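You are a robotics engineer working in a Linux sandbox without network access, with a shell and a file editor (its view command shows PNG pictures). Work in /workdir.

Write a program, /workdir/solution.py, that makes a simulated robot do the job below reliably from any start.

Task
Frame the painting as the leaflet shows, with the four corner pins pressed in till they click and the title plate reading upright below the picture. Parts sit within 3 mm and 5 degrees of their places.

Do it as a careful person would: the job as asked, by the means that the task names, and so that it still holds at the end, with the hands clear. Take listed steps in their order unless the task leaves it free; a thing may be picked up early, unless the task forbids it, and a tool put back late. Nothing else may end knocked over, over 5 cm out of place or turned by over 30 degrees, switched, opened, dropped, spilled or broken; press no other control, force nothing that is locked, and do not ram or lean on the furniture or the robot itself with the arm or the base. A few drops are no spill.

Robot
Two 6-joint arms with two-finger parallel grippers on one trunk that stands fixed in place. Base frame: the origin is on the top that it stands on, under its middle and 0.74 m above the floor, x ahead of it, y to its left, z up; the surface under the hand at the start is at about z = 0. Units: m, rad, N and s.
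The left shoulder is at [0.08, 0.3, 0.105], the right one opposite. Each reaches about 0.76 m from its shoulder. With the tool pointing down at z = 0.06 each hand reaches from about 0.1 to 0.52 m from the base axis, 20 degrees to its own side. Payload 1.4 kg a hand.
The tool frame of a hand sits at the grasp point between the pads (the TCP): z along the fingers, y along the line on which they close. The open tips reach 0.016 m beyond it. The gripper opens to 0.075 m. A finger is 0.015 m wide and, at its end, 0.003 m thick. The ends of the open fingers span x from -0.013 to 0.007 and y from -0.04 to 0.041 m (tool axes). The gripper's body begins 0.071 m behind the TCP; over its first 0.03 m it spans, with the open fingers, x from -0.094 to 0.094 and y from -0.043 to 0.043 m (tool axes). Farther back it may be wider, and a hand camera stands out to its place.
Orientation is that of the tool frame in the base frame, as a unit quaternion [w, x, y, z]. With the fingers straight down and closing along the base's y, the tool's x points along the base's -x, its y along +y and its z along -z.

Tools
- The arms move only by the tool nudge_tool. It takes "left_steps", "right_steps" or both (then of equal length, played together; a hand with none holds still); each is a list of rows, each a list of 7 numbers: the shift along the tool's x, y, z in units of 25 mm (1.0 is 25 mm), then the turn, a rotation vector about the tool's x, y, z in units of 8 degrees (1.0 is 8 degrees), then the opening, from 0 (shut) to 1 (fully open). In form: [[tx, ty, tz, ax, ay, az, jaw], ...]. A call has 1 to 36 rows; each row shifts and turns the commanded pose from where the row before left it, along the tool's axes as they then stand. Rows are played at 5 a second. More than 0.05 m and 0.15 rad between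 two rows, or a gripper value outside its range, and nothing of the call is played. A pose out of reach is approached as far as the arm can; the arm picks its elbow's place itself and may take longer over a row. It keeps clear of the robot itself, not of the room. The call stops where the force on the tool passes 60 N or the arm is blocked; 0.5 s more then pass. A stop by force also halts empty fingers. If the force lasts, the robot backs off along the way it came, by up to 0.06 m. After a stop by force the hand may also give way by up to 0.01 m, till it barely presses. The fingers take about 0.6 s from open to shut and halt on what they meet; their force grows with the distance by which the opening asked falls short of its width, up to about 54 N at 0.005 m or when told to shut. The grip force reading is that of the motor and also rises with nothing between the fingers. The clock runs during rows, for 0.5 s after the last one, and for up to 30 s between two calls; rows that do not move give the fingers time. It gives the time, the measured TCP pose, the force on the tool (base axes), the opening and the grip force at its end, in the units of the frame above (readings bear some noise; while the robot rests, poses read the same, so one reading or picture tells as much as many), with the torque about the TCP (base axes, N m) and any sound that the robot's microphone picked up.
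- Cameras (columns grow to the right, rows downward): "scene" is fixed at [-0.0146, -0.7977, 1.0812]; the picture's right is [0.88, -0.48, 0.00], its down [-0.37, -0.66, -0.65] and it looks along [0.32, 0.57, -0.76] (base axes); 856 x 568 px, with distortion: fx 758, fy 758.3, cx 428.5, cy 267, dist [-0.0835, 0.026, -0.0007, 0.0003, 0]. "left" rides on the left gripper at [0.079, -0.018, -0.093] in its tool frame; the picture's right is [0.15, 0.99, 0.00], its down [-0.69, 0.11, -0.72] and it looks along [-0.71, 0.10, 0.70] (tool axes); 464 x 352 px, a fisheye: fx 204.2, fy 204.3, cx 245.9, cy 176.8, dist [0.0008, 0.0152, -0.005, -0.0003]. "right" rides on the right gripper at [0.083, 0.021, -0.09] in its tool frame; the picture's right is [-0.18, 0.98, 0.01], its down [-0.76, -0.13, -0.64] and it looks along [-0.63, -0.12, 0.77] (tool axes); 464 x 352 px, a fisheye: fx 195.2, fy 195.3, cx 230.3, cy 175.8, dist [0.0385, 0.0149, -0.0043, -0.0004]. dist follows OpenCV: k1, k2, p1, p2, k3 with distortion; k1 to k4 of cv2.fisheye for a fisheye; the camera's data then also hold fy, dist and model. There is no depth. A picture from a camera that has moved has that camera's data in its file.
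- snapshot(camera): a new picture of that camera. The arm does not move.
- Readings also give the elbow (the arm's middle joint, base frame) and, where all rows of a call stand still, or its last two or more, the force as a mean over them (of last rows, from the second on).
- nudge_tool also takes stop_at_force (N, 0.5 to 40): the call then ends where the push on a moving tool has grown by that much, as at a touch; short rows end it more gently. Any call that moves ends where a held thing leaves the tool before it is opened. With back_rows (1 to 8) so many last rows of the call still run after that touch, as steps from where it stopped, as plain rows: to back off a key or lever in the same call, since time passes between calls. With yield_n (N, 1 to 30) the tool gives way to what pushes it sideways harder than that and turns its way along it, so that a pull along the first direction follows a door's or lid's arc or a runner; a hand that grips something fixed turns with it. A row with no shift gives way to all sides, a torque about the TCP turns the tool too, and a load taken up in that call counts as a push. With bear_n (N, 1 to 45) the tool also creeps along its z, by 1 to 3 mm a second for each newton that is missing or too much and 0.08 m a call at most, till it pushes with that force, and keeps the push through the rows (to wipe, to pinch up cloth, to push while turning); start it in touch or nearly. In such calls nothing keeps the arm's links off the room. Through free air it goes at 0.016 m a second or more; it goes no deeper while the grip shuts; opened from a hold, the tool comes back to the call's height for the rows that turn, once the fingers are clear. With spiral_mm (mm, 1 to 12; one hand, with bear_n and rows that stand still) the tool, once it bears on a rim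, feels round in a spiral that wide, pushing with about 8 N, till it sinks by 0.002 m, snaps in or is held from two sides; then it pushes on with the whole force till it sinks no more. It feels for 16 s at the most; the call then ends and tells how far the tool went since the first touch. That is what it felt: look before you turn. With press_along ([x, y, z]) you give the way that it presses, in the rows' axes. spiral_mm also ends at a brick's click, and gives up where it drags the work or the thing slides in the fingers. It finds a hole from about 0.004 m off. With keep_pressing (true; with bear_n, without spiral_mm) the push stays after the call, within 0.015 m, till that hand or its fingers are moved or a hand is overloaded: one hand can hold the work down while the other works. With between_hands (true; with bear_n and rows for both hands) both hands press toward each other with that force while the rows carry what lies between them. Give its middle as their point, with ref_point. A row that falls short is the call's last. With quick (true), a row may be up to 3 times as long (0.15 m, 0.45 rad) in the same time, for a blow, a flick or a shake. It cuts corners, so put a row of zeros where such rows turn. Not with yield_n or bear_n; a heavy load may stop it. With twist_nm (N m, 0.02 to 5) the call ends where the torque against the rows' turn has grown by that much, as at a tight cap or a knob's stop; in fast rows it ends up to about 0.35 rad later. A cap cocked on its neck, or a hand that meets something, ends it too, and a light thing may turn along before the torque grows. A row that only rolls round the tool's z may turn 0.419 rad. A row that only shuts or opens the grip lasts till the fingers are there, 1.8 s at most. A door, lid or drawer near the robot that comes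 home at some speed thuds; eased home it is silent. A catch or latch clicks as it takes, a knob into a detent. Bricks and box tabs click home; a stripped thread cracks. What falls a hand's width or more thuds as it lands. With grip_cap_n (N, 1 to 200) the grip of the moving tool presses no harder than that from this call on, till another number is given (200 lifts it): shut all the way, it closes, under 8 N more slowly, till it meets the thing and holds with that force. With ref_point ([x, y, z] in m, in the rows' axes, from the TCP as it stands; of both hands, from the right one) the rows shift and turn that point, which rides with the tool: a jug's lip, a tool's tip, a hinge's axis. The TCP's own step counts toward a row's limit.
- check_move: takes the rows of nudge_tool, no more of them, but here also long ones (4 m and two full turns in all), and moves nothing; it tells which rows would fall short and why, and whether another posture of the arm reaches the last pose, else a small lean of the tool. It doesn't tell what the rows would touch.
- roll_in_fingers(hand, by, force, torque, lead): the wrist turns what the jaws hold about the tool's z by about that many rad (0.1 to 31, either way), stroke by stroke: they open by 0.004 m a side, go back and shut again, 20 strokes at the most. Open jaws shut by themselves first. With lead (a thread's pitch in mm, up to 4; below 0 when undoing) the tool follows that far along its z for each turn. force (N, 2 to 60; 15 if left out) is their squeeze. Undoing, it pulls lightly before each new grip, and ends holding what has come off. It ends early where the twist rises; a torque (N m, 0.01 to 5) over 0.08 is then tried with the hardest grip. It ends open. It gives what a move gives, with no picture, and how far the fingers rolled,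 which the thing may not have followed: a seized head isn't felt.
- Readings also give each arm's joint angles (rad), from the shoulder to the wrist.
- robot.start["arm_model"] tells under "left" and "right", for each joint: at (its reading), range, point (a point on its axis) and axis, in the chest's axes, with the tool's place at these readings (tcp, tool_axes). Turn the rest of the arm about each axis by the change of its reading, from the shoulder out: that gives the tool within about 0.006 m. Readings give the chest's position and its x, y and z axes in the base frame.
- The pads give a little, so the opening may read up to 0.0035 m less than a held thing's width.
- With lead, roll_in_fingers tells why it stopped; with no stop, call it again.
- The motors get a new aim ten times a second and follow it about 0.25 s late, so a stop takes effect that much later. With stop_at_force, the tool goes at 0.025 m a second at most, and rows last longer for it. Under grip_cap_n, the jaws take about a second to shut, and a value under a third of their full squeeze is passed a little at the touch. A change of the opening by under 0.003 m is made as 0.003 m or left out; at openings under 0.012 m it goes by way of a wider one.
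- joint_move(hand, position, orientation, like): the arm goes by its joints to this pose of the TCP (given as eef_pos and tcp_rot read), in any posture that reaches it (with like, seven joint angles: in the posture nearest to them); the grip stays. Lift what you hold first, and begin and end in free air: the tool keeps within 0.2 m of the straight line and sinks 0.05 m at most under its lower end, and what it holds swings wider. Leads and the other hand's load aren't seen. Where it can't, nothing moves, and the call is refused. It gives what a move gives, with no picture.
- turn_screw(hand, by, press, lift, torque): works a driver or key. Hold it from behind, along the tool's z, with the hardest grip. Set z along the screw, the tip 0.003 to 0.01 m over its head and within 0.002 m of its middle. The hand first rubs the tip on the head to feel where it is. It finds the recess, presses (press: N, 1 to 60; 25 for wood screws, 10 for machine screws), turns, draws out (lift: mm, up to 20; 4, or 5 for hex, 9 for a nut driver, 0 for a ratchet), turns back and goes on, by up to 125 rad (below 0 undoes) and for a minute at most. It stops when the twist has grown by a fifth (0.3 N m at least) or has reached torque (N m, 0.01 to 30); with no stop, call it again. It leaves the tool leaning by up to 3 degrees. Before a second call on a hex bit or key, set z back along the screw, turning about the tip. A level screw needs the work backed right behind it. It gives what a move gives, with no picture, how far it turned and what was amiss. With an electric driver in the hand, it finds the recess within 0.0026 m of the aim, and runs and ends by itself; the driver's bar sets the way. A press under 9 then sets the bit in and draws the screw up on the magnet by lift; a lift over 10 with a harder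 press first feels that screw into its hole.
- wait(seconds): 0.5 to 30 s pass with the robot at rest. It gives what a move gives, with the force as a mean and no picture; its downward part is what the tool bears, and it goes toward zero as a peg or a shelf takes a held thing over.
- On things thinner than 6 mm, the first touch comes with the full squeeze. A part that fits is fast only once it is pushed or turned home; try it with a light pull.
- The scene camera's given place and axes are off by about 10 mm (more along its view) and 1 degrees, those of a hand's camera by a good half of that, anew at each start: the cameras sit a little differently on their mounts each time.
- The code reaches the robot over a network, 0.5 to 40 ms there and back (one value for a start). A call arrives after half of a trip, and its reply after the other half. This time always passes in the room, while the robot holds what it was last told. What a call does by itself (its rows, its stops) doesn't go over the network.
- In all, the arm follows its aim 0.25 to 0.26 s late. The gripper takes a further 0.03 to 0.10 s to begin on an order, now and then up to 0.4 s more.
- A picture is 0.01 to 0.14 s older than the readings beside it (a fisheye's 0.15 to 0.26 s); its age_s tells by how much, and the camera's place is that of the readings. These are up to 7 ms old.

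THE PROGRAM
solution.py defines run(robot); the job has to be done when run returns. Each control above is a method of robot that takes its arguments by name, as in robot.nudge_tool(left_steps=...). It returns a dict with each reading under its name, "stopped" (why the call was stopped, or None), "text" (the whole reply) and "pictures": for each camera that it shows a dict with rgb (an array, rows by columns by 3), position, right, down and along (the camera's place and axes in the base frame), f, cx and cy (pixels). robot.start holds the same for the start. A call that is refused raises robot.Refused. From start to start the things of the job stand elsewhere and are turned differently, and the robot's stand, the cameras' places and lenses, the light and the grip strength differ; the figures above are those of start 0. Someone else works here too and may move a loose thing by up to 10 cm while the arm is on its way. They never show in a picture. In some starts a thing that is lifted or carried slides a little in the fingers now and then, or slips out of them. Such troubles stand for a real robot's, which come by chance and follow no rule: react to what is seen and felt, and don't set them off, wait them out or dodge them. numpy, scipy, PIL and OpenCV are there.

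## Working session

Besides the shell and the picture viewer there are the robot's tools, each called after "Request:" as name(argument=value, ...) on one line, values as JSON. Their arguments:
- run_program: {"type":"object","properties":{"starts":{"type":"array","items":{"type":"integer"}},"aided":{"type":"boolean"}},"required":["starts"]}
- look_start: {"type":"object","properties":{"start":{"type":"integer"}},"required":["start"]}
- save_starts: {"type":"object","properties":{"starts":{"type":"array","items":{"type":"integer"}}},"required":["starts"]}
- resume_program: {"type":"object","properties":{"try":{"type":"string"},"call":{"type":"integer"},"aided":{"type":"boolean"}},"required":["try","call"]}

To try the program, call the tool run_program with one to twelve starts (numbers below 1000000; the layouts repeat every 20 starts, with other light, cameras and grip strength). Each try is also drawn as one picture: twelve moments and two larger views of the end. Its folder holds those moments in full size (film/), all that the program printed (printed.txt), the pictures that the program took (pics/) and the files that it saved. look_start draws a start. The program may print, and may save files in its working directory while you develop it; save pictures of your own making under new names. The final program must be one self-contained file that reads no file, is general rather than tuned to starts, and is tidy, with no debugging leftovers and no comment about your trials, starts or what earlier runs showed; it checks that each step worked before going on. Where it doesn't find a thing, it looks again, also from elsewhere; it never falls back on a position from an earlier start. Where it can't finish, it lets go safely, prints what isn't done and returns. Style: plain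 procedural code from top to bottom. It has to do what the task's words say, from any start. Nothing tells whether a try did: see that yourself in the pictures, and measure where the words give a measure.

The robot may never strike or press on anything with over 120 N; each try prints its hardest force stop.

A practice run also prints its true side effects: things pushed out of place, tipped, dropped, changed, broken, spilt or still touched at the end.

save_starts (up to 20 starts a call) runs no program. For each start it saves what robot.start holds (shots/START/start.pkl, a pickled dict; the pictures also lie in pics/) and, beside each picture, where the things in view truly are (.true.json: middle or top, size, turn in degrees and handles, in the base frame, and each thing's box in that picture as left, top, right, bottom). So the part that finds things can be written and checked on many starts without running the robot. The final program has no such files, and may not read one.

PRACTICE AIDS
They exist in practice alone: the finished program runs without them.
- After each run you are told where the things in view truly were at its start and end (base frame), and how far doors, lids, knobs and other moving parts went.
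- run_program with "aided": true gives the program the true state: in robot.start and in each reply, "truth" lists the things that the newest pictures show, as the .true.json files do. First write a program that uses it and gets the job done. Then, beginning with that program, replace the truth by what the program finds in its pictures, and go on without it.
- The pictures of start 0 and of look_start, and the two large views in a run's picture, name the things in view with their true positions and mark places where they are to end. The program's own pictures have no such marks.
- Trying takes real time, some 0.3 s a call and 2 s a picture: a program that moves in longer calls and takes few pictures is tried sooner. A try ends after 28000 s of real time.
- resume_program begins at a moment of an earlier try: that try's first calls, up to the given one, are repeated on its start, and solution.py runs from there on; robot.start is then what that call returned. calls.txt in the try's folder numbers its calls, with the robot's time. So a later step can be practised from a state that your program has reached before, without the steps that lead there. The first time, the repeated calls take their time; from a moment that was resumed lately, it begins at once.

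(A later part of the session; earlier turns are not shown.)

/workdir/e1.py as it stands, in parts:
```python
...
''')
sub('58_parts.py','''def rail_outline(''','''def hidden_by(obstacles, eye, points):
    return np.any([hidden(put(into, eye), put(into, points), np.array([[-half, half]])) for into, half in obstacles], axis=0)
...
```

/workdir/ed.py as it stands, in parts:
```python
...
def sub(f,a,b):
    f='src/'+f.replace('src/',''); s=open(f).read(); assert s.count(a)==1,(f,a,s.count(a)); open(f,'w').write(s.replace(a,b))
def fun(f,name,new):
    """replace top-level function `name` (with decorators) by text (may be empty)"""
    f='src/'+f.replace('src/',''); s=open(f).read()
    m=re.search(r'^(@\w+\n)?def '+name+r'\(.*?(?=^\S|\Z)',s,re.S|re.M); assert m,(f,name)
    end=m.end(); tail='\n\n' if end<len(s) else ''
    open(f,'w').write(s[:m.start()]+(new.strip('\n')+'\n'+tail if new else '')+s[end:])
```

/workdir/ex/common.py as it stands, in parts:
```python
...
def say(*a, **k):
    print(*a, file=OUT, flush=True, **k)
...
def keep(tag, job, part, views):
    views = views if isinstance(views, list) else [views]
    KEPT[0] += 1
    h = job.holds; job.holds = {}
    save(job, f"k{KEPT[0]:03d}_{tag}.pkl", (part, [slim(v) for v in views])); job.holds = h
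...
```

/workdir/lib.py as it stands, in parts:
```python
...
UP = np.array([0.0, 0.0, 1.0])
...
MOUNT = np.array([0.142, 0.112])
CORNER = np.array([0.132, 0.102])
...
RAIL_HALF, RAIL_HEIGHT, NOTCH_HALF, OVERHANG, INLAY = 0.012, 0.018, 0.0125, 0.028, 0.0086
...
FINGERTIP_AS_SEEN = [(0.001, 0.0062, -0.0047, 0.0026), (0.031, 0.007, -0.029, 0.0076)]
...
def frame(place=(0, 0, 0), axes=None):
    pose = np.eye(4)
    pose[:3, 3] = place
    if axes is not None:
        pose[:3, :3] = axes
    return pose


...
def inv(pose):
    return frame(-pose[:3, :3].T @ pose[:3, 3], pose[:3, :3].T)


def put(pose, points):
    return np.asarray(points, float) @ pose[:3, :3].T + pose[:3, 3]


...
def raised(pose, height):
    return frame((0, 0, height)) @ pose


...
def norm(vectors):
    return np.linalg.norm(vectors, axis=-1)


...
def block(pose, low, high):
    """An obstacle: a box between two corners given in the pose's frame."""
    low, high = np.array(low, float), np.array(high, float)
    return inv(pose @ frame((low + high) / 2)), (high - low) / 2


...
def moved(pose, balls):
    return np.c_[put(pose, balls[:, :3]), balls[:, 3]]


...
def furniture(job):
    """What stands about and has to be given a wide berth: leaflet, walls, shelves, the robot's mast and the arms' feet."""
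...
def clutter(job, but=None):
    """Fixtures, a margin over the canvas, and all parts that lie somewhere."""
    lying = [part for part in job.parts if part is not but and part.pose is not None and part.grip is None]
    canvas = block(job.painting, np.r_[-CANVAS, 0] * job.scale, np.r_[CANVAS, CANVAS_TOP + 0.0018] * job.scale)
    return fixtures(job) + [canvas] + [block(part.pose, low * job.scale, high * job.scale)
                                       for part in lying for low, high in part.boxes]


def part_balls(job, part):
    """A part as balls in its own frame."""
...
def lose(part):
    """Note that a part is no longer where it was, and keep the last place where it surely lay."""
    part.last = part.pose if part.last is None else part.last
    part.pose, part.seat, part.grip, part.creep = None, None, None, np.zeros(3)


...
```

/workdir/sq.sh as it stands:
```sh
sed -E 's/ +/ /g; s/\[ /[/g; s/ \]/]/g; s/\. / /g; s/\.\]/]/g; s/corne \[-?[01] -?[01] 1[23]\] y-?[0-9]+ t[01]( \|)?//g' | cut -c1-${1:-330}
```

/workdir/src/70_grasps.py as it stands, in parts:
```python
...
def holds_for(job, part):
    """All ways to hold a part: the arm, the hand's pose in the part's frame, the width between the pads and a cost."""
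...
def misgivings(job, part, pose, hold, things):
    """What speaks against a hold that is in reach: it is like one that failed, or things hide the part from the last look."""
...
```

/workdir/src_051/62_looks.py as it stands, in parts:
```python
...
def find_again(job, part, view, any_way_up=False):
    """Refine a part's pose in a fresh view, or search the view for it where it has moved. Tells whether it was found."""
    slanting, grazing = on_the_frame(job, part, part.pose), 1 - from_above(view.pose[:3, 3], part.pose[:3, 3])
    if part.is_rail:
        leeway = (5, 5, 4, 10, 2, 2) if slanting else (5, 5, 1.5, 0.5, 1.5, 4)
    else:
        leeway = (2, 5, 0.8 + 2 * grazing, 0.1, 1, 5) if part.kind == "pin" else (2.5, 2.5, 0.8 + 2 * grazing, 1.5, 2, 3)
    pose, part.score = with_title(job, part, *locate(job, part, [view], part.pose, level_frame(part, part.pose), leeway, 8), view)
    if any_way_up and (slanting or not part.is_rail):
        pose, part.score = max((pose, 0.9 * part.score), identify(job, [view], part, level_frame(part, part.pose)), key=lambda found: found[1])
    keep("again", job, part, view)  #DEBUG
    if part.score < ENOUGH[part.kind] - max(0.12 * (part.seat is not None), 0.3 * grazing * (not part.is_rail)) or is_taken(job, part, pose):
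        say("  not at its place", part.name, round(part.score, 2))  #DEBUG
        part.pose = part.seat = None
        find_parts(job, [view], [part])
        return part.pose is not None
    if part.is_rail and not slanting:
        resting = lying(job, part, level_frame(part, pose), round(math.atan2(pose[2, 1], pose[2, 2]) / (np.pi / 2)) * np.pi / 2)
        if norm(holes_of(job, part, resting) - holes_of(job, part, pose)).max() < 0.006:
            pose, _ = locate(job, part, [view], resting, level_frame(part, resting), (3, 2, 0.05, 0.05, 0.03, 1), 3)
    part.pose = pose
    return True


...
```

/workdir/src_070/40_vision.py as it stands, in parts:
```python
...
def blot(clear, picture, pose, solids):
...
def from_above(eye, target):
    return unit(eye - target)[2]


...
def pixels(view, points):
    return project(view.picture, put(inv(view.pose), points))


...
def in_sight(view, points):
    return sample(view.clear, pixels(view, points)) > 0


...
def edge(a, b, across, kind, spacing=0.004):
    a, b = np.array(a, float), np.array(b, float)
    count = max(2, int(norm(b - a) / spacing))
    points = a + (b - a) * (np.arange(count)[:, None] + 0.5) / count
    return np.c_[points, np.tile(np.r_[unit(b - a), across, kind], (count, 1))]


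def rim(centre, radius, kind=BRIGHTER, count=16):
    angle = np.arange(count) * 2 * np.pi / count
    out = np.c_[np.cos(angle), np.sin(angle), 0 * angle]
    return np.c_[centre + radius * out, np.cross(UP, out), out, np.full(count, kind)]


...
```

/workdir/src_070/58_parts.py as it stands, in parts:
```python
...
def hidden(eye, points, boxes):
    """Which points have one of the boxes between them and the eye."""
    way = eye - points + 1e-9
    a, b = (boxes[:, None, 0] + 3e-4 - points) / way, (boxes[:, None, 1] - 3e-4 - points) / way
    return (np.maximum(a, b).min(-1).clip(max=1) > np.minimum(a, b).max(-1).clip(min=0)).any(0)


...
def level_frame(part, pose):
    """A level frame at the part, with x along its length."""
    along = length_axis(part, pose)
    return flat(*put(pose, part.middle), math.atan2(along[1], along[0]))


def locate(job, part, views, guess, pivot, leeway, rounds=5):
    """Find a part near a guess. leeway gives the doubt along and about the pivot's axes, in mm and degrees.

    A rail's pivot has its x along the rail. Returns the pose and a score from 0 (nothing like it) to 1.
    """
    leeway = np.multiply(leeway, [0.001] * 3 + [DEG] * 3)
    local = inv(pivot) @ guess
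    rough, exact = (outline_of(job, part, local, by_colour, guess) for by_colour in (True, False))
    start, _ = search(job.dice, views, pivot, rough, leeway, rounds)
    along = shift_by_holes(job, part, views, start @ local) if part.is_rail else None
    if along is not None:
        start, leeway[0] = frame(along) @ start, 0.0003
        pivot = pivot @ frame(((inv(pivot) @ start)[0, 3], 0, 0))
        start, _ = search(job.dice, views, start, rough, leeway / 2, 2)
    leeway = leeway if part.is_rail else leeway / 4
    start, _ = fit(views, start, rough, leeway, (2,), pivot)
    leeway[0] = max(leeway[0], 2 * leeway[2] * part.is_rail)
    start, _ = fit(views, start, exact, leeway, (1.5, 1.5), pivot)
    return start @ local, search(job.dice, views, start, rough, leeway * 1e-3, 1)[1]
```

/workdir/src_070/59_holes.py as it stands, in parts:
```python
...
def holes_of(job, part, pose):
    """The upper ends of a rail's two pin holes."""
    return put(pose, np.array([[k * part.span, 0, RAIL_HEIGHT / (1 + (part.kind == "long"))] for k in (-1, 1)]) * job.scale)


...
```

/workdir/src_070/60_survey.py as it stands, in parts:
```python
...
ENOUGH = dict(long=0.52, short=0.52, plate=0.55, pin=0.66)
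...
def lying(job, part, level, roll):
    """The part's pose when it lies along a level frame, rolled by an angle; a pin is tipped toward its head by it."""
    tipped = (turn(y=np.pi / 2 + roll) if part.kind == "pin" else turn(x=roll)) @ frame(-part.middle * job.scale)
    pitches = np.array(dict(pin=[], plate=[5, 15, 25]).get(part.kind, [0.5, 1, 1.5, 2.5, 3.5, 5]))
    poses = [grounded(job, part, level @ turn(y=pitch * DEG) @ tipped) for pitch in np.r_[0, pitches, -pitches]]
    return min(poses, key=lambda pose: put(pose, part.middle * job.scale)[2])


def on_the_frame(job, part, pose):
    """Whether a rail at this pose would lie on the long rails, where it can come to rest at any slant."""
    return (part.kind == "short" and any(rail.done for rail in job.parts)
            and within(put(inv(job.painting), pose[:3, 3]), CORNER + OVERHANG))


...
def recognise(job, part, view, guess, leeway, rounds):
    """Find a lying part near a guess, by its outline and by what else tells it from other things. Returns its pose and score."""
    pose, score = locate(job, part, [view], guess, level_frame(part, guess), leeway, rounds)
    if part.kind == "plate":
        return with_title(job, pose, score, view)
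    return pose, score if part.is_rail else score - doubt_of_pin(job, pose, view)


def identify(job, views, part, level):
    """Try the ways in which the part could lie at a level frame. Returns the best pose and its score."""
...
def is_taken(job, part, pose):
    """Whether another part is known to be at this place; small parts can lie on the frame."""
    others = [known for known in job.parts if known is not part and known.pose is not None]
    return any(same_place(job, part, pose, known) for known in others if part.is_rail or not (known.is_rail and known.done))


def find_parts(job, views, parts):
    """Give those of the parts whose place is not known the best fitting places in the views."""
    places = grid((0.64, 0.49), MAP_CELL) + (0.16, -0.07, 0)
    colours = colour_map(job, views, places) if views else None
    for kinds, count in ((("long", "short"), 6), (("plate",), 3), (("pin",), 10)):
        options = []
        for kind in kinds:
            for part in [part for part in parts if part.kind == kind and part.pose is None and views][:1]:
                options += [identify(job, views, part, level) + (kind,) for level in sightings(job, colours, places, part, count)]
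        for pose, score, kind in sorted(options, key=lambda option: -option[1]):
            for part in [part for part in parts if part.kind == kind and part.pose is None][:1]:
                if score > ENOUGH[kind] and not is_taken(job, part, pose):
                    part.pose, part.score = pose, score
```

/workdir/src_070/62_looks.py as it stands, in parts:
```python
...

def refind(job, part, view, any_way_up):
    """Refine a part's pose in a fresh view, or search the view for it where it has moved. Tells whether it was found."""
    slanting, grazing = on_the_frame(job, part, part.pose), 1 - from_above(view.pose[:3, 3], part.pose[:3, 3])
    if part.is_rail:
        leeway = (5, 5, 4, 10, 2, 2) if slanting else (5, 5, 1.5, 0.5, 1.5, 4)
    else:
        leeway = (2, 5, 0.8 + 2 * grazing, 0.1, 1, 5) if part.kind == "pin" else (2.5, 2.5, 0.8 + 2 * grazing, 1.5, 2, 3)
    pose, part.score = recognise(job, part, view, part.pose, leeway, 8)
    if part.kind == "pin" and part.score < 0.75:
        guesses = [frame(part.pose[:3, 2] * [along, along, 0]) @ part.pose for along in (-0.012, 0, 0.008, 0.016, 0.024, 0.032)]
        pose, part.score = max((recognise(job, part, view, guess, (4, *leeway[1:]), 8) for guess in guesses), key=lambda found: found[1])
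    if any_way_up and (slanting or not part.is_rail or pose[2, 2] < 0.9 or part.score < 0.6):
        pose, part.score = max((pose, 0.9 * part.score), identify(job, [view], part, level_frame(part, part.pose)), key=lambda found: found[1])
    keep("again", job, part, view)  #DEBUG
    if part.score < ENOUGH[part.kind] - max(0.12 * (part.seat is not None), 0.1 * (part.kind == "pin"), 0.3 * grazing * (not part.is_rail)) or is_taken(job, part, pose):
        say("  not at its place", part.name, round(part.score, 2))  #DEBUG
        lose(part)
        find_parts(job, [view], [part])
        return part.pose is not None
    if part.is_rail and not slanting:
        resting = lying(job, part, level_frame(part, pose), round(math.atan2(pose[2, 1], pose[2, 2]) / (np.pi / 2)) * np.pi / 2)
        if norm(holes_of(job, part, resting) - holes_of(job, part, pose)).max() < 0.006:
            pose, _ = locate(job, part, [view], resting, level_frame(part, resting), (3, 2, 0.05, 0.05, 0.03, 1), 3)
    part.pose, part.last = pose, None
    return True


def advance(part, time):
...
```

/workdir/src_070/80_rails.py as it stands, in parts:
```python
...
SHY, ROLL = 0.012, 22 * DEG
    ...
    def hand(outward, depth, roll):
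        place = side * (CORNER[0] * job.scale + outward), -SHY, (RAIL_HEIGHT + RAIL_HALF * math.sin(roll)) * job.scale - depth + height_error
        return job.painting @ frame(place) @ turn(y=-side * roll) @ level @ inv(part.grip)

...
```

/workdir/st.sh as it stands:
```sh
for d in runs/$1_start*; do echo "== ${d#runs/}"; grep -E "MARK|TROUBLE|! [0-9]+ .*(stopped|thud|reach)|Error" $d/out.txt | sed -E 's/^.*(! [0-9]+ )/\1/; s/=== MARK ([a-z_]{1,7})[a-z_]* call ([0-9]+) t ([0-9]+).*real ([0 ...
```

```bash
cd /workdir && awk 'length>138 {print FILENAME": "$0}' src/*.py | grep -v "#DEBUG"
```

```text
src/40_vision.py:             blot(view.clear, picture, inv(view.pose), [ball[:3] + ball[3] * np.array(list(product((-0.8, 0.8), repeat=3))) for ball in balls])
src/50_painting.py:     drawn = cv2.resize(cv2.remap(job.canvas, texel, None, cv2.INTER_LINEAR, borderMode=cv2.BORDER_REPLICATE), (width, height), interpolation=cv2.INTER_AREA)
src/50_painting.py:     found, status, error = cv2.calcOpticalFlowPyrLK(*pair, np.float32(pixels(view, points))[:, None], None, winSize=(11, 11), maxLevel=levels)
src/55_calibrate.py:         return np.concatenate(misses), np.hstack([(painting[2, 3] - 0.012) / 0.01, (scale - 0.97) / 0.03, x[5:] / np.tile(leeway, 2), *tips])
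src/55_calibrate.py:     tip = np.array([(x, arm.opening / 2 + y, -back) for back, near, far, thick in FINGERTIP_AS_SEEN for x in (near, far) for y in (0, thick)])
src/59_holes.py:     dark = [np.max([darkness(view, pose, places.reshape(-1, 3) + hole, radius * job.scale) for view in views], axis=0) for hole, radius in holes]
src/60_survey.py:     worth = [(view_quality(view, points) * ~behind(view, fixtures(job)[-1], points)).mean() * in_sight(view, points).mean() for view in views]
src/60_survey.py:     return (cdist(mine[:, :2], theirs[:, :2]) < theirs[:, 3] + 0.004 * (part.is_rail or not known.is_rail)).any(1) @ mine[:, 3] > 0.4 * mine[:, 3].sum()
src/62_looks.py:         pose, part.score = max((pose, 0.9 * part.score), identify(job, [view], part, level_frame(part, part.pose)), key=lambda found: found[1])
src/62_looks.py:     if part.score < ENOUGH[part.kind] - max(0.12 * (part.seat is not None), 0.1 * (part.kind == "pin"), 0.3 * grazing * (not part.is_rail)) or is_taken(job, part, pose):
src/70_grasps.py:         tipped = [raised(poses[0] @ frame(part.middle) @ turn(x=angle * DEG) @ frame(-part.middle), 0.00015 * abs(angle)) for angle in (-12, 12, -24, 24)]
src/70_grasps.py:     return sorted([(cost + misgivings(job, part, start, hold, things), hold, start) for cost, hold, start in ways], key=lambda way: way[0])
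src/70_grasps.py:     balls, things = part_balls(job, part), clutter(job, part) + furniture(job) + [block(job.painting, *np.outer((-1, 1), np.r_[MOUNT + 0.01, 0.05]))]
src/70_grasps.py:     """What speaks against leaving a part like this: a plate on its pegs may topple, and a pin is best stopped soon, by the board's edge."""
src/70_grasps.py:     best, at_goal = None, at_goal or [(3 + 3 * hold.hand[2, 2], hold, None) for hold in holds_for(job, part) if hold.cost < 0.6 and hold.hand[2, 2] < -0.55]
src/80_rails.py:         place = side * (CORNER[0] * job.scale + outward), -SHY, (RAIL_HEIGHT + RAIL_HALF * math.sin(roll)) * job.scale - depth + height_error
src/84_pins.py:     holes = [hole for hole in holes if not hidden(put(local, view.pose[:3, 3]), put(local, rim(hole, radius)[:, :3]), arm.held.boxes[:1] * job.scale).any()]
src/84_pins.py:     """Measure from two sides how the held part stands over the holes of its seat, and note that in its grip. Tells whether it was seen."""
src/84_pins.py:         return frame(put(part.pose, UP * (0.0045 - 0.002 * (len(part.missed) % 3) if width else part.points[:, 2].max() + 0.003)), job.painting[:3, :3])
src/84_pins.py:     fits = [locate(job, part, views, raised(seat, height), raised(seat, -0.004), (1.2, 1.2, 3, 5, 5, 1), 12) for height in (0, 0.006, 0.012, 0.018)]
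```

```bash
cd /workdir && cat > e13.py <<'E'
from ed import *
sub("40_vision.py","""            blot(view.clear, picture, inv(view.pose), [ball[:3] + ball[3] * np.array(list(product((-0.8, 0.8), repeat=3))) for ball in balls])
""","""            cube = np.array(list(product((-0.8, 0.8), repeat=3)))
            blot(view.clear, picture, inv(view.pose), [ball[:3] + ball[3] * cube for ball in balls])
""")
sub("50_painting.py","""    drawn = cv2.resize(cv2.remap(job.canvas, texel, None, cv2.INTER_LINEAR, borderMode=cv2.BORDER_REPLICATE), (width, height), interpolation=cv2.INTER_AREA)
""","""    drawn = cv2.remap(job.canvas, texel, None, cv2.INTER_LINEAR, borderMode=cv2.BORDER_REPLICATE)
    drawn = cv2.resize(drawn, (width, height), interpolation=cv2.INTER_AREA)
""")
sub("50_painting.py","""    found, status, error = cv2.calcOpticalFlowPyrLK(*pair, np.float32(pixels(view, points))[:, None], None, winSize=(11, 11), maxLevel=levels)
""","""    expected = np.float32(pixels(view, points))[:, None]
    found, status, error = cv2.calcOpticalFlowPyrLK(*pair, expected, None, winSize=(11, 11), maxLevel=levels)
""")
sub("55_calibrate.py","""        return np.concatenate(misses), np.hstack([(painting[2, 3] - 0.012) / 0.01, (scale - 0.97) / 0.03, x[5:] / np.tile(leeway, 2), *tips])
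""","""        priors = [(painting[2, 3] - 0.012) / 0.01, (scale - 0.97) / 0.03, x[5:] / np.tile(leeway, 2)]
        return np.concatenate(misses), np.hstack(priors + tips)
""")
sub("55_calibrate.py","""    tip = np.array([(x, arm.opening / 2 + y, -back) for back, near, far, thick in FINGERTIP_AS_SEEN for x in (near, far) for y in (0, thick)])
""","""    tip = np.array([(x, arm.opening / 2 + y, -back) for back, near, far, thick in FINGERTIP_AS_SEEN
                    for x in (near, far) for y in (0, thick)])
""")
sub("59_holes.py","""for view in views], axis=0) for hole, radius in holes]
""","""for view in views], axis=0)
            for hole, radius in holes]
""")
sub("60_survey.py","""* in_sight(view, points).mean() for view in views]
""","""* in_sight(view, points).mean()
             for view in views]
""")
sub("60_survey.py","""    return (cdist(mine[:, :2], theirs[:, :2]) < theirs[:, 3] + 0.004 * (part.is_rail or not known.is_rail)).any(1) @ mine[:, 3] > 0.4 * mine[:, 3].sum()
""","""    shared = (cdist(mine[:, :2], theirs[:, :2]) < theirs[:, 3] + 0.004 * (part.is_rail or not known.is_rail)).any(1)
    return shared @ mine[:, 3] > 0.4 * mine[:, 3].sum()
""")
sub("60_survey.py","part.pose, part.score = pose, score","part.pose = pose\n                    part.score = score  #DEBUG")
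fun("62_looks.py","refind",'''def refind(job, part, view, any_way_up):
    """Refine a part's pose in a fresh view, or search the view for it where it has moved. Tells whether it was found."""
    slanting, grazing = on_the_frame(job, part, part.pose), 1 - from_above(view.pose[:3, 3], part.pose[:3, 3])
    if part.is_rail:
        leeway = (5, 5, 4, 10, 2, 2) if slanting else (5, 5, 1.5, 0.5, 1.5, 4)
    else:
        leeway = (2, 5, 0.8 + 2 * grazing, 0.1, 1, 5) if part.kind == "pin" else (2.5, 2.5, 0.8 + 2 * grazing, 1.5, 2, 3)
    pose, score = recognise(job, part, view, part.pose, leeway, 8)
    if part.kind == "pin" and score < 0.75:
        guesses = [frame(part.pose[:3, 2] * [along, along, 0]) @ part.pose for along in (-0.012, 0, 0.008, 0.016, 0.024, 0.032)]
        pose, score = best_fit(recognise(job, part, view, guess, (4, *leeway[1:]), 8) for guess in guesses)
    if any_way_up and (slanting or not part.is_rail or pose[2, 2] < 0.9 or score < 0.6):
        pose, score = best_fit([(pose, 0.9 * score), identify(job, [view], part, level_frame(part, part.pose))])
    keep("again", job, part, view); part.score = score  #DEBUG
    allowance = max(0.12 * (part.seat is not None), 0.1 * (part.kind == "pin"), 0.3 * grazing * (not part.is_rail))
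    if score < ENOUGH[part.kind] - allowance or is_taken(job, part, pose):
        say("  not at its place", part.name, round(score, 2))  #DEBUG
        lose(part)
        find_parts(job, [view], [part])
        return part.pose is not None
    if part.is_rail and not slanting:
        resting = lying(job, part, level_frame(part, pose), round(math.atan2(pose[2, 1], pose[2, 2]) / (np.pi / 2)) * np.pi / 2)
        if norm(holes_of(job, part, resting) - holes_of(job, part, pose)).max() < 0.006:
            pose, _ = locate(job, part, [view], resting, level_frame(part, resting), (3, 2, 0.05, 0.05, 0.03, 1), 3)
    part.pose, part.last = pose, None
    return True
''')
sub("58_parts.py",'def locate(job,','''def best_fit(fits):
    """The pose and score with the highest score."""
    return max(fits, key=lambda found: found[1])


def locate(job,''')
G="70_grasps.py"
sub(G,"0.00015 * abs(angle)) for angle in (-12, 12, -24, 24)]","0.00015 * abs(angle))\n                  for angle in (-12, 12, -24, 24)]")
sub(G,"""    return sorted([(cost + misgivings(job, part, start, hold, things), hold, start) for cost, hold, start in ways], key=lambda way: way[0])
""","""    ways = [(cost + misgivings(job, part, start, hold, things), hold, start) for cost, hold, start in ways]
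    return sorted(ways, key=lambda way: way[0])
""")
sub(G,"""    balls, things = part_balls(job, part), clutter(job, part) + furniture(job) + [block(job.painting, *np.outer((-1, 1), np.r_[MOUNT + 0.01, 0.05]))]
""","""    site = block(job.painting, *np.outer((-1, 1), np.r_[MOUNT + 0.01, 0.05]))
    balls, things = part_balls(job, part), clutter(job, part) + furniture(job) + [site]
""")
sub(G,"What speaks against leaving a part like this: a plate on its pegs may topple, and a pin is best stopped soon, by the board's edge.","What speaks against leaving a part so: a plate on its pegs may topple, and a pin is best stopped soon, by the board's edge.")
sub(G,"for hold in holds_for(job, part) if hold.cost < 0.6 and hold.hand[2, 2] < -0.55]","for hold in holds_for(job, part)\n                                      if hold.cost < 0.6 and hold.hand[2, 2] < -0.55]")
sub("80_rails.py","""        place = side * (CORNER[0] * job.scale + outward), -SHY, (RAIL_HEIGHT + RAIL_HALF * math.sin(roll)) * job.scale - depth + height_error
""","""        height = (RAIL_HEIGHT + RAIL_HALF * math.sin(roll)) * job.scale - depth + height_error
        place = side * (CORNER[0] * job.scale + outward), -SHY, height
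""")
P="84_pins.py"
sub(P,"""    holes = [hole for hole in holes if not hidden(put(local, view.pose[:3, 3]), put(local, rim(hole, radius)[:, :3]), arm.held.boxes[:1] * job.scale).any()]
""","""    eye, body = put(local, view.pose[:3, 3]), arm.held.boxes[:1] * job.scale
    holes = [hole for hole in holes if not hidden(eye, put(local, rim(hole, radius)[:, :3]), body).any()]
""")
sub(P,"Measure from two sides how the held part stands over the holes of its seat, and note that in its grip. Tells whether it was seen.","Measure from two sides how the held part stands over its seat, and note that in its grip. Tells whether it was seen.")
sub(P,"""        return frame(put(part.pose, UP * (0.0045 - 0.002 * (len(part.missed) % 3) if width else part.points[:, 2].max() + 0.003)), job.painting[:3, :3])
""","""        height = 0.0045 - 0.002 * (len(part.missed) % 3) if width else part.points[:, 2].max() + 0.003
        return frame(put(part.pose, UP * height), job.painting[:3, :3])
""")
sub(P,"""    fits = [locate(job, part, views, raised(seat, height), raised(seat, -0.004), (1.2, 1.2, 3, 5, 5, 1), 12) for height in (0, 0.006, 0.012, 0.018)]
    part.pose, score = max(fits, key=lambda found: found[1])
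""","""    part.pose, score = best_fit(locate(job, part, views, raised(seat, height), raised(seat, -0.004), (1.2, 1.2, 3, 5, 5, 1), 12)
                                for height in (0, 0.006, 0.012, 0.018))
""")
E
python3 e13.py && ./build.sh ex/common.py ex/full.py && cp -r src src_072
```

```text
(no output)
```

Request:
run_program(starts=[303,304,307,308,309,310,319,320,305,312])

```text
start 303: the program ran to its end; ended at 8809 s after 3008 calls; force stops 0; side effects: none; picture: runs/072_start303/film.png
truly, at the start (base frame, m): drilled frame rail middle [0.359, 0.25, 0.008], turned 2.0 degrees; long frame rail middle [0.472, 0.341, 0.008], turned -3.0 degrees; short frame rail middle [0.378, -0.168, 0.008], turned -177.0 degrees; short frame rail middle [0.56, -0.376, 0.004], turned 84.0 degrees; title plate middle [0.441, 0.424, 0.007], turned -17.0 degrees; corner pin middle [0.41, -0.263, 0.007], turned 6.0 degrees; corner pin middle [0.427, -0.352, 0.007], turned -157.0 degrees; corner pin middle [0.294, -0.404, 0.003], turned 112.0 degrees; corner pin middle [0.285, -0.231, 0.007], turned 15.0 degrees; mounted painting middle [0.369, 0.036, 0.005], turned -87.0 degrees; framing board middle [0.369, 0.036, 0.011], turned -87.0 degrees; framing leaflet middle [0.63, 0.066, 0.12], turned -88.0 degrees
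truly, at the end (base frame, m): drilled frame rail middle [0.276, 0.034, 0.016], turned -87.0 degrees; long frame rail middle [0.466, 0.043, 0.016], turned -87.0 degrees; short frame rail middle [0.377, -0.085, 0.016], turned -178.0 degrees; short frame rail middle [0.366, 0.161, 0.016], turned -177.0 degrees; title plate middle [0.441, 0.424, 0.007], turned -17.0 degrees; corner pin middle [0.46, 0.165, 0.019], turned 126.0 degrees; corner pin middle [0.27, 0.157, 0.019], turned -99.0 degrees; corner pin middle [-0.069, -0.206, 0.003], turned -45.0 degrees; corner pin middle [0.281, -0.089, 0.019], turned -60.0 degrees; mounted painting middle [0.371, 0.038, 0.005], turned -87.0 degrees; framing board middle [0.369, 0.036, 0.011], turned -87.0 degrees
Stopped: the corner pin was not found. Not in place: title plate, corner pin.

start 304: the program ran to its end; ended at 1667 s after 769 calls; force stops 0; side effects: none; picture: runs/072_start304/film.png
truly, at the start (base frame, m): drilled frame rail middle [0.346, 0.382, 0.009], turned -179.0 degrees; long frame rail middle [0.274, 0.312, 0.009], turned 2.0 degrees; short frame rail middle [0.316, -0.114, 0.009], turned -179.0 degrees; short frame rail middle [0.506, -0.178, 0.009], turned 19.0 degrees; title plate middle [0.42, 0.47, 0.009], turned 26.0 degrees; corner pin middle [0.367, -0.222, 0.009], turned -17.0 degrees; corner pin middle [0.379, -0.321, 0.005], turned 38.0 degrees; corner pin middle [0.231, -0.336, 0.005], turned -164.0 degrees; corner pin middle [0.506, -0.297, 0.009], turned 13.0 degrees; mounted painting middle [0.355, 0.106, 0.007], turned -87.0 degrees; framing board middle [0.355, 0.106, 0.013], turned -87.0 degrees; framing leaflet middle [0.618, 0.121, 0.122], turned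 -87.0 degrees
truly, at the end (base frame, m): drilled frame rail middle [0.257, 0.1, 0.018], turned 94.0 degrees; long frame rail middle [0.45, 0.114, 0.018], turned 94.0 degrees; short frame rail middle [0.363, -0.018, 0.018], turned -176.0 degrees; short frame rail middle [0.344, 0.232, 0.018], turned -176.0 degrees; title plate middle [0.257, 0.1, 0.027], turned -86.0 degrees; corner pin middle [0.459, -0.011, 0.021], turned -120.0 degrees; corner pin middle [0.247, 0.225, 0.021], turned -149.0 degrees; corner pin middle [0.441, 0.239, 0.021], turned -164.0 degrees; corner pin middle [0.266, -0.025, 0.021], turned -89.0 degrees; mounted painting middle [0.353, 0.107, 0.007], turned -86.0 degrees; framing board middle [0.355, 0.106, 0.013], turned -87.0 degrees; framing leaflet middle [0.618, 0.121, 0.122], turned -87.0 degrees

start 307: the program ran to its end; ended at 1800 s after 831 calls; force stops 0; side effects: none; picture: runs/072_start307/film.png
truly, at the start (base frame, m): drilled frame rail middle [0.28, 0.37, 0.01], turned -2.0 degrees; long frame rail middle [0.29, 0.299, 0.01], turned 9.0 degrees; short frame rail middle [0.247, -0.155, 0.01], turned -170.0 degrees; short frame rail middle [0.321, -0.224, 0.01], turned -174.0 degrees; title plate middle [0.319, 0.476, 0.01], turned 31.0 degrees; corner pin middle [0.467, -0.171, 0.009], turned 108.0 degrees; corner pin middle [0.545, -0.277, 0.006], turned -36.0 degrees; corner pin middle [0.507, -0.341, 0.006], turned 159.0 degrees; corner pin middle [0.467, -0.368, 0.006], turned 72.0 degrees; framing leaflet middle [0.565, 0.081, 0.122], turned -86.0 degrees; mounted painting middle [0.303, 0.062, 0.008], turned -86.0 degrees; framing board middle [0.303, 0.062, 0.014], turned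 -86.0 degrees
truly, at the end (base frame, m): drilled frame rail middle [0.202, 0.054, 0.019], turned -86.0 degrees; long frame rail middle [0.405, 0.07, 0.019], turned -86.0 degrees; short frame rail middle [0.294, 0.193, 0.019], turned 4.0 degrees; short frame rail middle [0.313, -0.069, 0.019], turned -176.0 degrees; title plate middle [0.202, 0.054, 0.028], turned -86.0 degrees; corner pin middle [0.192, 0.186, 0.022], turned 1.0 degrees; corner pin middle [0.395, 0.201, 0.022], turned 83.0 degrees; corner pin middle [0.414, -0.061, 0.022], turned -36.0 degrees; corner pin middle [0.212, -0.076, 0.022], turned -41.0 degrees; mounted painting middle [0.303, 0.062, 0.008], turned -86.0 degrees; framing board middle [0.303, 0.062, 0.014], turned -86.0 degrees; framing leaflet middle [0.569, 0.08, 0.122], turned -87.0 degrees

start 308: the program ran to its end; ended at 2159 s after 944 calls; force stops 0; side effects: none; picture: runs/072_start308/film.png
truly, at the start (base frame, m): drilled frame rail middle [0.438, 0.261, 0.007], turned 166.0 degrees; long frame rail middle [0.42, 0.204, 0.007], turned 174.0 degrees; short frame rail middle [0.379, -0.212, 0.007], turned 174.0 degrees; short frame rail middle [0.404, -0.303, 0.007], turned -177.0 degrees; title plate middle [0.505, 0.346, 0.006], turned 128.0 degrees; corner pin middle [0.28, -0.405, 0.006], turned -50.0 degrees; corner pin middle [0.456, -0.178, 0.006], turned 10.0 degrees; corner pin middle [0.207, -0.231, 0.003], turned 48.0 degrees; corner pin middle [0.426, -0.462, 0.003], turned 106.0 degrees; framing board middle [0.399, -0.009, 0.011], turned -96.0 degrees; mounted painting middle [0.399, -0.009, 0.005], turned -96.0 degrees; framing leaflet middle [0.661, -0.035, 0.119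], turned -96.0 degrees
truly, at the end (base frame, m): drilled frame rail middle [0.306, 0.002, 0.015], turned 84.0 degrees; long frame rail middle [0.496, -0.017, 0.015], turned 84.0 degrees; short frame rail middle [0.389, -0.13, 0.015], turned 174.0 degrees; short frame rail middle [0.413, 0.116, 0.015], turned 174.0 degrees; title plate middle [0.306, 0.003, 0.024], turned -97.0 degrees; corner pin middle [0.507, 0.106, 0.018], turned -85.0 degrees; corner pin middle [0.294, -0.121, 0.018], turned -114.0 degrees; corner pin middle [0.318, 0.124, 0.018], turned -92.0 degrees; corner pin middle [0.484, -0.14, 0.018], turned -82.0 degrees; framing board middle [0.4, -0.008, 0.011], turned -96.0 degrees; mounted painting middle [0.401, -0.008, 0.005], turned -96.0 degrees

start 309: the program ran to its end; ended at 1874 s after 756 calls; force stops 0; side effects: none; picture: runs/072_start309/film.png
truly, at the start (base frame, m): drilled frame rail middle [0.383, 0.301, 0.01], turned 170.0 degrees; long frame rail middle [0.389, 0.21, 0.01], turned 177.0 degrees; short frame rail middle [0.369, -0.232, 0.01], turned 177.0 degrees; short frame rail middle [0.46, -0.347, 0.01], turned -179.0 degrees; title plate middle [0.435, 0.359, 0.012], turned -18.0 degrees; corner pin middle [0.378, -0.42, 0.009], turned -75.0 degrees; corner pin middle [0.233, -0.378, 0.009], turned -103.0 degrees; corner pin middle [0.562, -0.424, 0.006], turned -170.0 degrees; corner pin middle [0.256, -0.189, 0.009], turned -94.0 degrees; framing board middle [0.379, -0.016, 0.014], turned -93.0 degrees; mounted painting middle [0.379, -0.016, 0.007], turned -93.0 degrees; framing leaflet middle [0.642, -0.028, 0.125], turned -93.0 degrees
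truly, at the end (base frame, m): drilled frame rail middle [0.278, -0.011, 0.019], turned 87.0 degrees; long frame rail middle [0.48, -0.02, 0.019], turned 88.0 degrees; short frame rail middle [0.373, -0.146, 0.019], turned 177.0 degrees; short frame rail middle [0.385, 0.115, 0.019], turned 177.0 degrees; corner pin middle [0.272, -0.142, 0.022], turned -80.0 degrees; corner pin middle [0.485, 0.11, 0.022], turned 144.0 degrees; corner pin middle [0.284, 0.119, 0.022], turned 142.0 degrees; corner pin middle [0.092, 0.011, 0.006], turned -19.0 degrees; framing board middle [0.379, -0.016, 0.014], turned -93.0 degrees; mounted painting middle [0.379, -0.016, 0.007], turned -93.0 degrees
Stopped: the corner pin lies where no hand can get at it. Not in place: title plate, corner pin.

start 310: the program ran to its end; ended at 2081 s after 896 calls; force stops 0; side effects: none; picture: runs/072_start310/film.png
truly, at the start (base frame, m): drilled frame rail middle [0.379, 0.231, 0.012], turned -4.0 degrees; long frame rail middle [0.384, 0.15, 0.012], turned 179.0 degrees; short frame rail middle [0.379, -0.274, 0.012], turned 179.0 degrees; short frame rail middle [0.46, -0.504, 0.011], turned -153.0 degrees; title plate middle [0.458, 0.263, 0.011], turned 4.0 degrees; corner pin middle [0.461, -0.379, 0.011], turned -68.0 degrees; corner pin middle [0.211, -0.116, 0.008], turned -1.0 degrees; corner pin middle [0.174, -0.153, 0.008], turned -11.0 degrees; corner pin middle [0.282, -0.497, 0.008], turned -50.0 degrees; framing board middle [0.381, -0.066, 0.016], turned -91.0 degrees; mounted painting middle [0.381, -0.066, 0.01], turned -91.0 degrees; framing leaflet middle [0.646, -0.07, 0.13], turned -91.0 degrees
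truly, at the end (base frame, m): drilled frame rail middle [0.286, -0.066, 0.02], turned -91.0 degrees; long frame rail middle [0.479, -0.069, 0.02], turned -91.0 degrees; short frame rail middle [0.384, 0.057, 0.02], turned 179.0 degrees; short frame rail middle [0.381, -0.192, 0.02], turned 179.0 degrees; title plate middle [0.285, -0.066, 0.029], turned -91.0 degrees; corner pin middle [0.477, -0.194, 0.023], turned 147.0 degrees; corner pin middle [0.288, 0.059, 0.023], turned 71.0 degrees; corner pin middle [0.481, 0.056, 0.023], turned 152.0 degrees; corner pin middle [0.284, -0.191, 0.023], turned 153.0 degrees; framing board middle [0.382, -0.068, 0.016], turned -91.0 degrees; mounted painting middle [0.382, -0.068, 0.01], turned -91.0 degrees

start 319: the program ran to its end; ended at 1870 s after 832 calls; force stops 0; side effects: none; picture: runs/072_start319/film.png
truly, at the start (base frame, m): drilled frame rail middle [0.216, 0.16, 0.008], turned -174.0 degrees; long frame rail middle [0.351, 0.268, 0.008], turned 5.0 degrees; short frame rail middle [0.462, -0.272, 0.008], turned 89.0 degrees; short frame rail middle [0.497, -0.441, 0.008], turned -174.0 degrees; title plate middle [0.32, 0.373, 0.007], turned -119.0 degrees; corner pin middle [0.175, -0.148, 0.007], turned -119.0 degrees; corner pin middle [0.318, -0.23, 0.007], turned 155.0 degrees; corner pin middle [0.171, -0.463, 0.007], turned 124.0 degrees; corner pin middle [0.413, -0.212, 0.007], turned -24.0 degrees; framing board middle [0.309, -0.033, 0.012], turned -86.0 degrees; mounted painting middle [0.309, -0.033, 0.005], turned -86.0 degrees; framing leaflet middle [0.572, -0.015, 0.122], turned -86.0 degrees
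truly, at the end (base frame, m): drilled frame rail middle [0.209, -0.038, 0.016], turned 94.0 degrees; long frame rail middle [0.413, -0.025, 0.016], turned -86.0 degrees; short frame rail middle [0.319, -0.163, 0.016], turned -176.0 degrees; short frame rail middle [0.303, 0.101, 0.016], turned -176.0 degrees; title plate middle [0.209, -0.038, 0.026], turned -87.0 degrees; corner pin middle [0.217, -0.17, 0.02], turned -98.0 degrees; corner pin middle [0.421, -0.157, 0.02], turned -97.0 degrees; corner pin middle [0.2, 0.094, 0.019], turned -111.0 degrees; corner pin middle [0.405, 0.107, 0.02], turned -132.0 degrees; framing board middle [0.309, -0.033, 0.012], turned -86.0 degrees; mounted painting middle [0.311, -0.032, 0.005], turned -86.0 degrees; book middle [0.47, 0.794, 0.241], turned -86.0 degrees

start 320: the program ran to its end; ended at 2548 s after 1098 calls; force stops 0; side effects: none; picture: runs/072_start320/film.png
truly, at the start (base frame, m): drilled frame rail middle [0.521, 0.121, 0.018], turned -71.0 degrees; long frame rail middle [0.326, 0.29, 0.012], turned 3.0 degrees; short frame rail middle [0.409, -0.163, 0.012], turned -178.0 degrees; short frame rail middle [0.238, -0.25, 0.012], turned -176.0 degrees; title plate middle [0.571, 0.235, 0.01], turned -89.0 degrees; corner pin middle [0.609, -0.205, 0.008], turned 175.0 degrees; corner pin middle [0.333, -0.391, 0.008], turned -36.0 degrees; corner pin middle [0.561, -0.347, 0.012], turned -5.0 degrees; corner pin middle [0.473, -0.376, 0.008], turned 145.0 degrees; mounted painting middle [0.403, 0.045, 0.01], turned -88.0 degrees; framing board middle [0.403, 0.045, 0.016], turned -88.0 degrees; framing leaflet middle [0.675, 0.053, 0.132], turned -89.0 degrees
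truly, at the end (base frame, m): drilled frame rail middle [0.307, 0.041, 0.021], turned -87.0 degrees; long frame rail middle [0.502, 0.049, 0.021], turned 92.0 degrees; short frame rail middle [0.41, -0.081, 0.021], turned -178.0 degrees; short frame rail middle [0.399, 0.17, 0.021], turned -178.0 degrees; title plate middle [0.308, 0.041, 0.03], turned -87.0 degrees; corner pin middle [0.302, 0.166, 0.024], turned 132.0 degrees; corner pin middle [0.507, -0.077, 0.024], turned -88.0 degrees; corner pin middle [0.496, 0.174, 0.024], turned 103.0 degrees; corner pin middle [0.312, -0.085, 0.024], turned -77.0 degrees; mounted painting middle [0.404, 0.044, 0.01], turned -88.0 degrees

start 305: the program ran to its end; ended at 1861 s after 849 calls; force stops 0; side effects: none; picture: runs/072_start305/film.png
truly, at the start (base frame, m): drilled frame rail middle [0.3, 0.179, 0.003], turned 5.0 degrees; long frame rail middle [0.343, 0.25, 0.003], turned 12.0 degrees; short frame rail middle [0.472, -0.287, 0.003], turned 175.0 degrees; short frame rail middle [0.503, -0.354, 0.003], turned -173.0 degrees; title plate middle [0.289, 0.341, 0.003], turned -109.0 degrees; corner pin middle [0.416, -0.448, 0.003], turned 28.0 degrees; corner pin middle [0.24, -0.372, -0.001], turned -153.0 degrees; corner pin middle [0.544, -0.42, 0.003], turned -90.0 degrees; corner pin middle [0.349, -0.38, 0.003], turned -39.0 degrees; framing board middle [0.379, -0.043, 0.007], turned -84.0 degrees; mounted painting middle [0.379, -0.043, 0.001], turned -84.0 degrees; framing leaflet middle [0.641, -0.017, 0.113], turned -84.0 degrees
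truly, at the end (base frame, m): drilled frame rail middle [0.279, -0.052, 0.012], turned -84.0 degrees; long frame rail middle [0.475, -0.032, 0.012], turned -84.0 degrees; short frame rail middle [0.391, -0.169, 0.012], turned -174.0 degrees; short frame rail middle [0.364, 0.085, 0.012], turned -174.0 degrees; title plate middle [0.279, -0.053, 0.021], turned -83.0 degrees; corner pin middle [0.292, -0.18, 0.015], turned 122.0 degrees; corner pin middle [0.488, -0.159, 0.015], turned -133.0 degrees; corner pin middle [0.265, 0.074, 0.015], turned 78.0 degrees; corner pin middle [0.462, 0.095, 0.015], turned 47.0 degrees; framing board middle [0.379, -0.043, 0.007], turned -84.0 degrees; mounted painting middle [0.377, -0.042, 0.001], turned -84.0 degrees

start 312: the program ran to its end; ended at 2025 s after 891 calls; force stops 0; side effects: none; picture: runs/072_start312/film.png
truly, at the start (base frame, m): drilled frame rail middle [0.251, 0.166, 0.007], turned 178.0 degrees; long frame rail middle [0.481, 0.232, 0.007], turned 157.0 degrees; short frame rail middle [0.339, -0.257, 0.007], turned 175.0 degrees; short frame rail middle [0.276, -0.294, 0.007], turned 172.0 degrees; title plate middle [0.362, 0.41, 0.002], turned 168.0 degrees; corner pin middle [0.191, -0.328, 0.006], turned 93.0 degrees; corner pin middle [0.235, -0.428, 0.006], turned -11.0 degrees; corner pin middle [0.18, -0.398, 0.006], turned 149.0 degrees; corner pin middle [0.282, -0.195, 0.006], turned -97.0 degrees; framing board middle [0.35, -0.032, 0.011], turned -93.0 degrees; mounted painting middle [0.35, -0.032, 0.004], turned -93.0 degrees; framing leaflet middle [0.614, -0.045, 0.12], turned -93.0 degrees
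truly, at the end (base frame, m): drilled frame rail middle [0.248, -0.03, 0.015], turned 88.0 degrees; long frame rail middle [0.446, -0.034, 0.015], turned 89.0 degrees; short frame rail middle [0.351, 0.095, 0.015], turned 179.0 degrees; short frame rail middle [0.344, -0.16, 0.015], turned 179.0 degrees; title plate middle [0.249, -0.03, 0.025], turned -92.0 degrees; corner pin middle [0.449, 0.093, 0.019], turned 170.0 degrees; corner pin middle [0.251, 0.098, 0.018], turned -132.0 degrees; corner pin middle [0.245, -0.158, 0.018], turned -43.0 degrees; corner pin middle [0.443, -0.162, 0.018], turned -147.0 degrees; framing board middle [0.351, -0.03, 0.011], turned -93.0 degrees; mounted painting middle [0.347, -0.032, 0.004], turned -91.0 degrees
```

```bash
cd /workdir && bash st.sh 072 | cut -c1-600
```

```text
== 072_start303
calibra@43;survey@65;tidy_up@121;sort_lo@126;! 190 (right hand): the held thing left the tool;T:right arm has no free way;build_f@286;T:short rail does not drop into the notches;build_f@591;build_f@874;set_pin@1018;T:right arm has no free way;set_pin@1051;T:right arm has no free way;set_pin@1051;T:right arm has no free way;set_pin@1051;T:right arm has no free way;set_pin@1051;! 1198 {'heard': 'thud'} (right hand): the held thing left the tool;T:corner pin slipped out of the fingers;set_pin@1198;set_pin@1317;set_pin@1431;T:corner pin was not found;set_pin@1534;T:corner pin was not found;set_pin
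t 8808.9 real 6400 cpu 1497
Stopped: the corner pin was not found. Not in place: title plate, corner pin.
== 072_start304
calibra@43;survey@65;tidy_up@143;sort_lo@148;build_f@376;set_pin@469;set_pin@560;set_pin@628;set_pin@722;set_pla@766;withdra@769;
t 1667.2 real 1697 cpu 219
== 072_start305
calibra@43;survey@67;tidy_up@98;sort_lo@103;! 130 (right hand): the held thing left the tool;T:corner pin slipped out of the fingers;build_f@132;build_f@441;set_pin@516;set_pin@614;set_pin@683;set_pin@747;T:title plate has shifted in the fingers;set_pla@792;set_pla@846;withdra@849;
t 1861.0 real 1806 cpu 221
== 072_start307
calibra@43;survey@66;! 90 (right hand): the held thing left the tool;tidy_up@150;sort_lo@156;build_f@449;set_pin@548;set_pin@641;set_pin@704;set_pin@782;set_pla@828;withdra@831;
t 1799.6 real 1782 cpu 242
== 072_start308
calibra@43;survey@65;tidy_up@148;sort_lo@155;T:short rail does not drop into the notches;build_f@378;build_f@523;set_pin@598;set_pin@729;set_pin@798;set_pin@866;set_pla@941;withdra@944;
t 2158.8 real 2244 cpu 308
== 072_start309
calibra@45;survey@69;tidy_up@130;sort_lo@135;build_f@365;set_pin@438;set_pin@590;set_pin@703;T:corner pin lies where no hand can get at it;set_pin@706;T:corner pin lies where no hand can get at it;set_pin@708;T:corner pin lies where no hand can get at it;set_pin@710;T:corner pin lies where no hand can get at it;set_pin@712;T:corner pin lies where no hand can get at it;set_pin@714;T:corner pin lies where no hand can get at it;set_pin@716;T:corner pin lies where no hand can get at it;set_pin@718;T:corner pin lies where no hand can get at it;set_pin@739;T:corner pin lies where no hand can get at 
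t 1874.3 real 1882 cpu 415
Stopped: the corner pin lies where no hand can get at it. Not in place: title plate, corner pin.
== 072_start310
calibra@43;survey@65;tidy_up@133;sort_lo@138;build_f@477;set_pin@557;set_pin@671;set_pin@748;set_pin@843;set_pla@893;withdra@896;
t 2080.9 real 2148 cpu 283
== 072_start312
calibra@43;survey@66;tidy_up@99;sort_lo@105;build_f@372;set_pin@483;set_pin@551;set_pin@620;! 634 (right hand): the held thing left the tool;T:corner pin slipped out of the fingers;set_pin@634;T:corner pin is not in its hole;set_pin@734;set_pin@825;set_pla@888;withdra@891;
t 2024.7 real 1928 cpu 274
== 072_start319
calibra@43;survey@65;tidy_up@137;sort_lo@142;build_f@431;set_pin@501;set_pin@594;set_pin@663;set_pin@730;set_pla@829;withdra@832;
t 1869.9 real 1805 cpu 279
== 072_start320
calibra@43;survey@67;tidy_up@178;calibra@221;sort_lo@227;build_f@542;set_pin@611;set_pin@714;set_pin@777;set_pin@848;T:title plate was not found;set_pla@981;T:title plate lies where no hand can get at it;set_pla@1012;T:title plate lies where no hand can get at it;set_pla@1015;set_pla@1095;withdra@1098;
t 2548.4 real 2293 cpu 323
```

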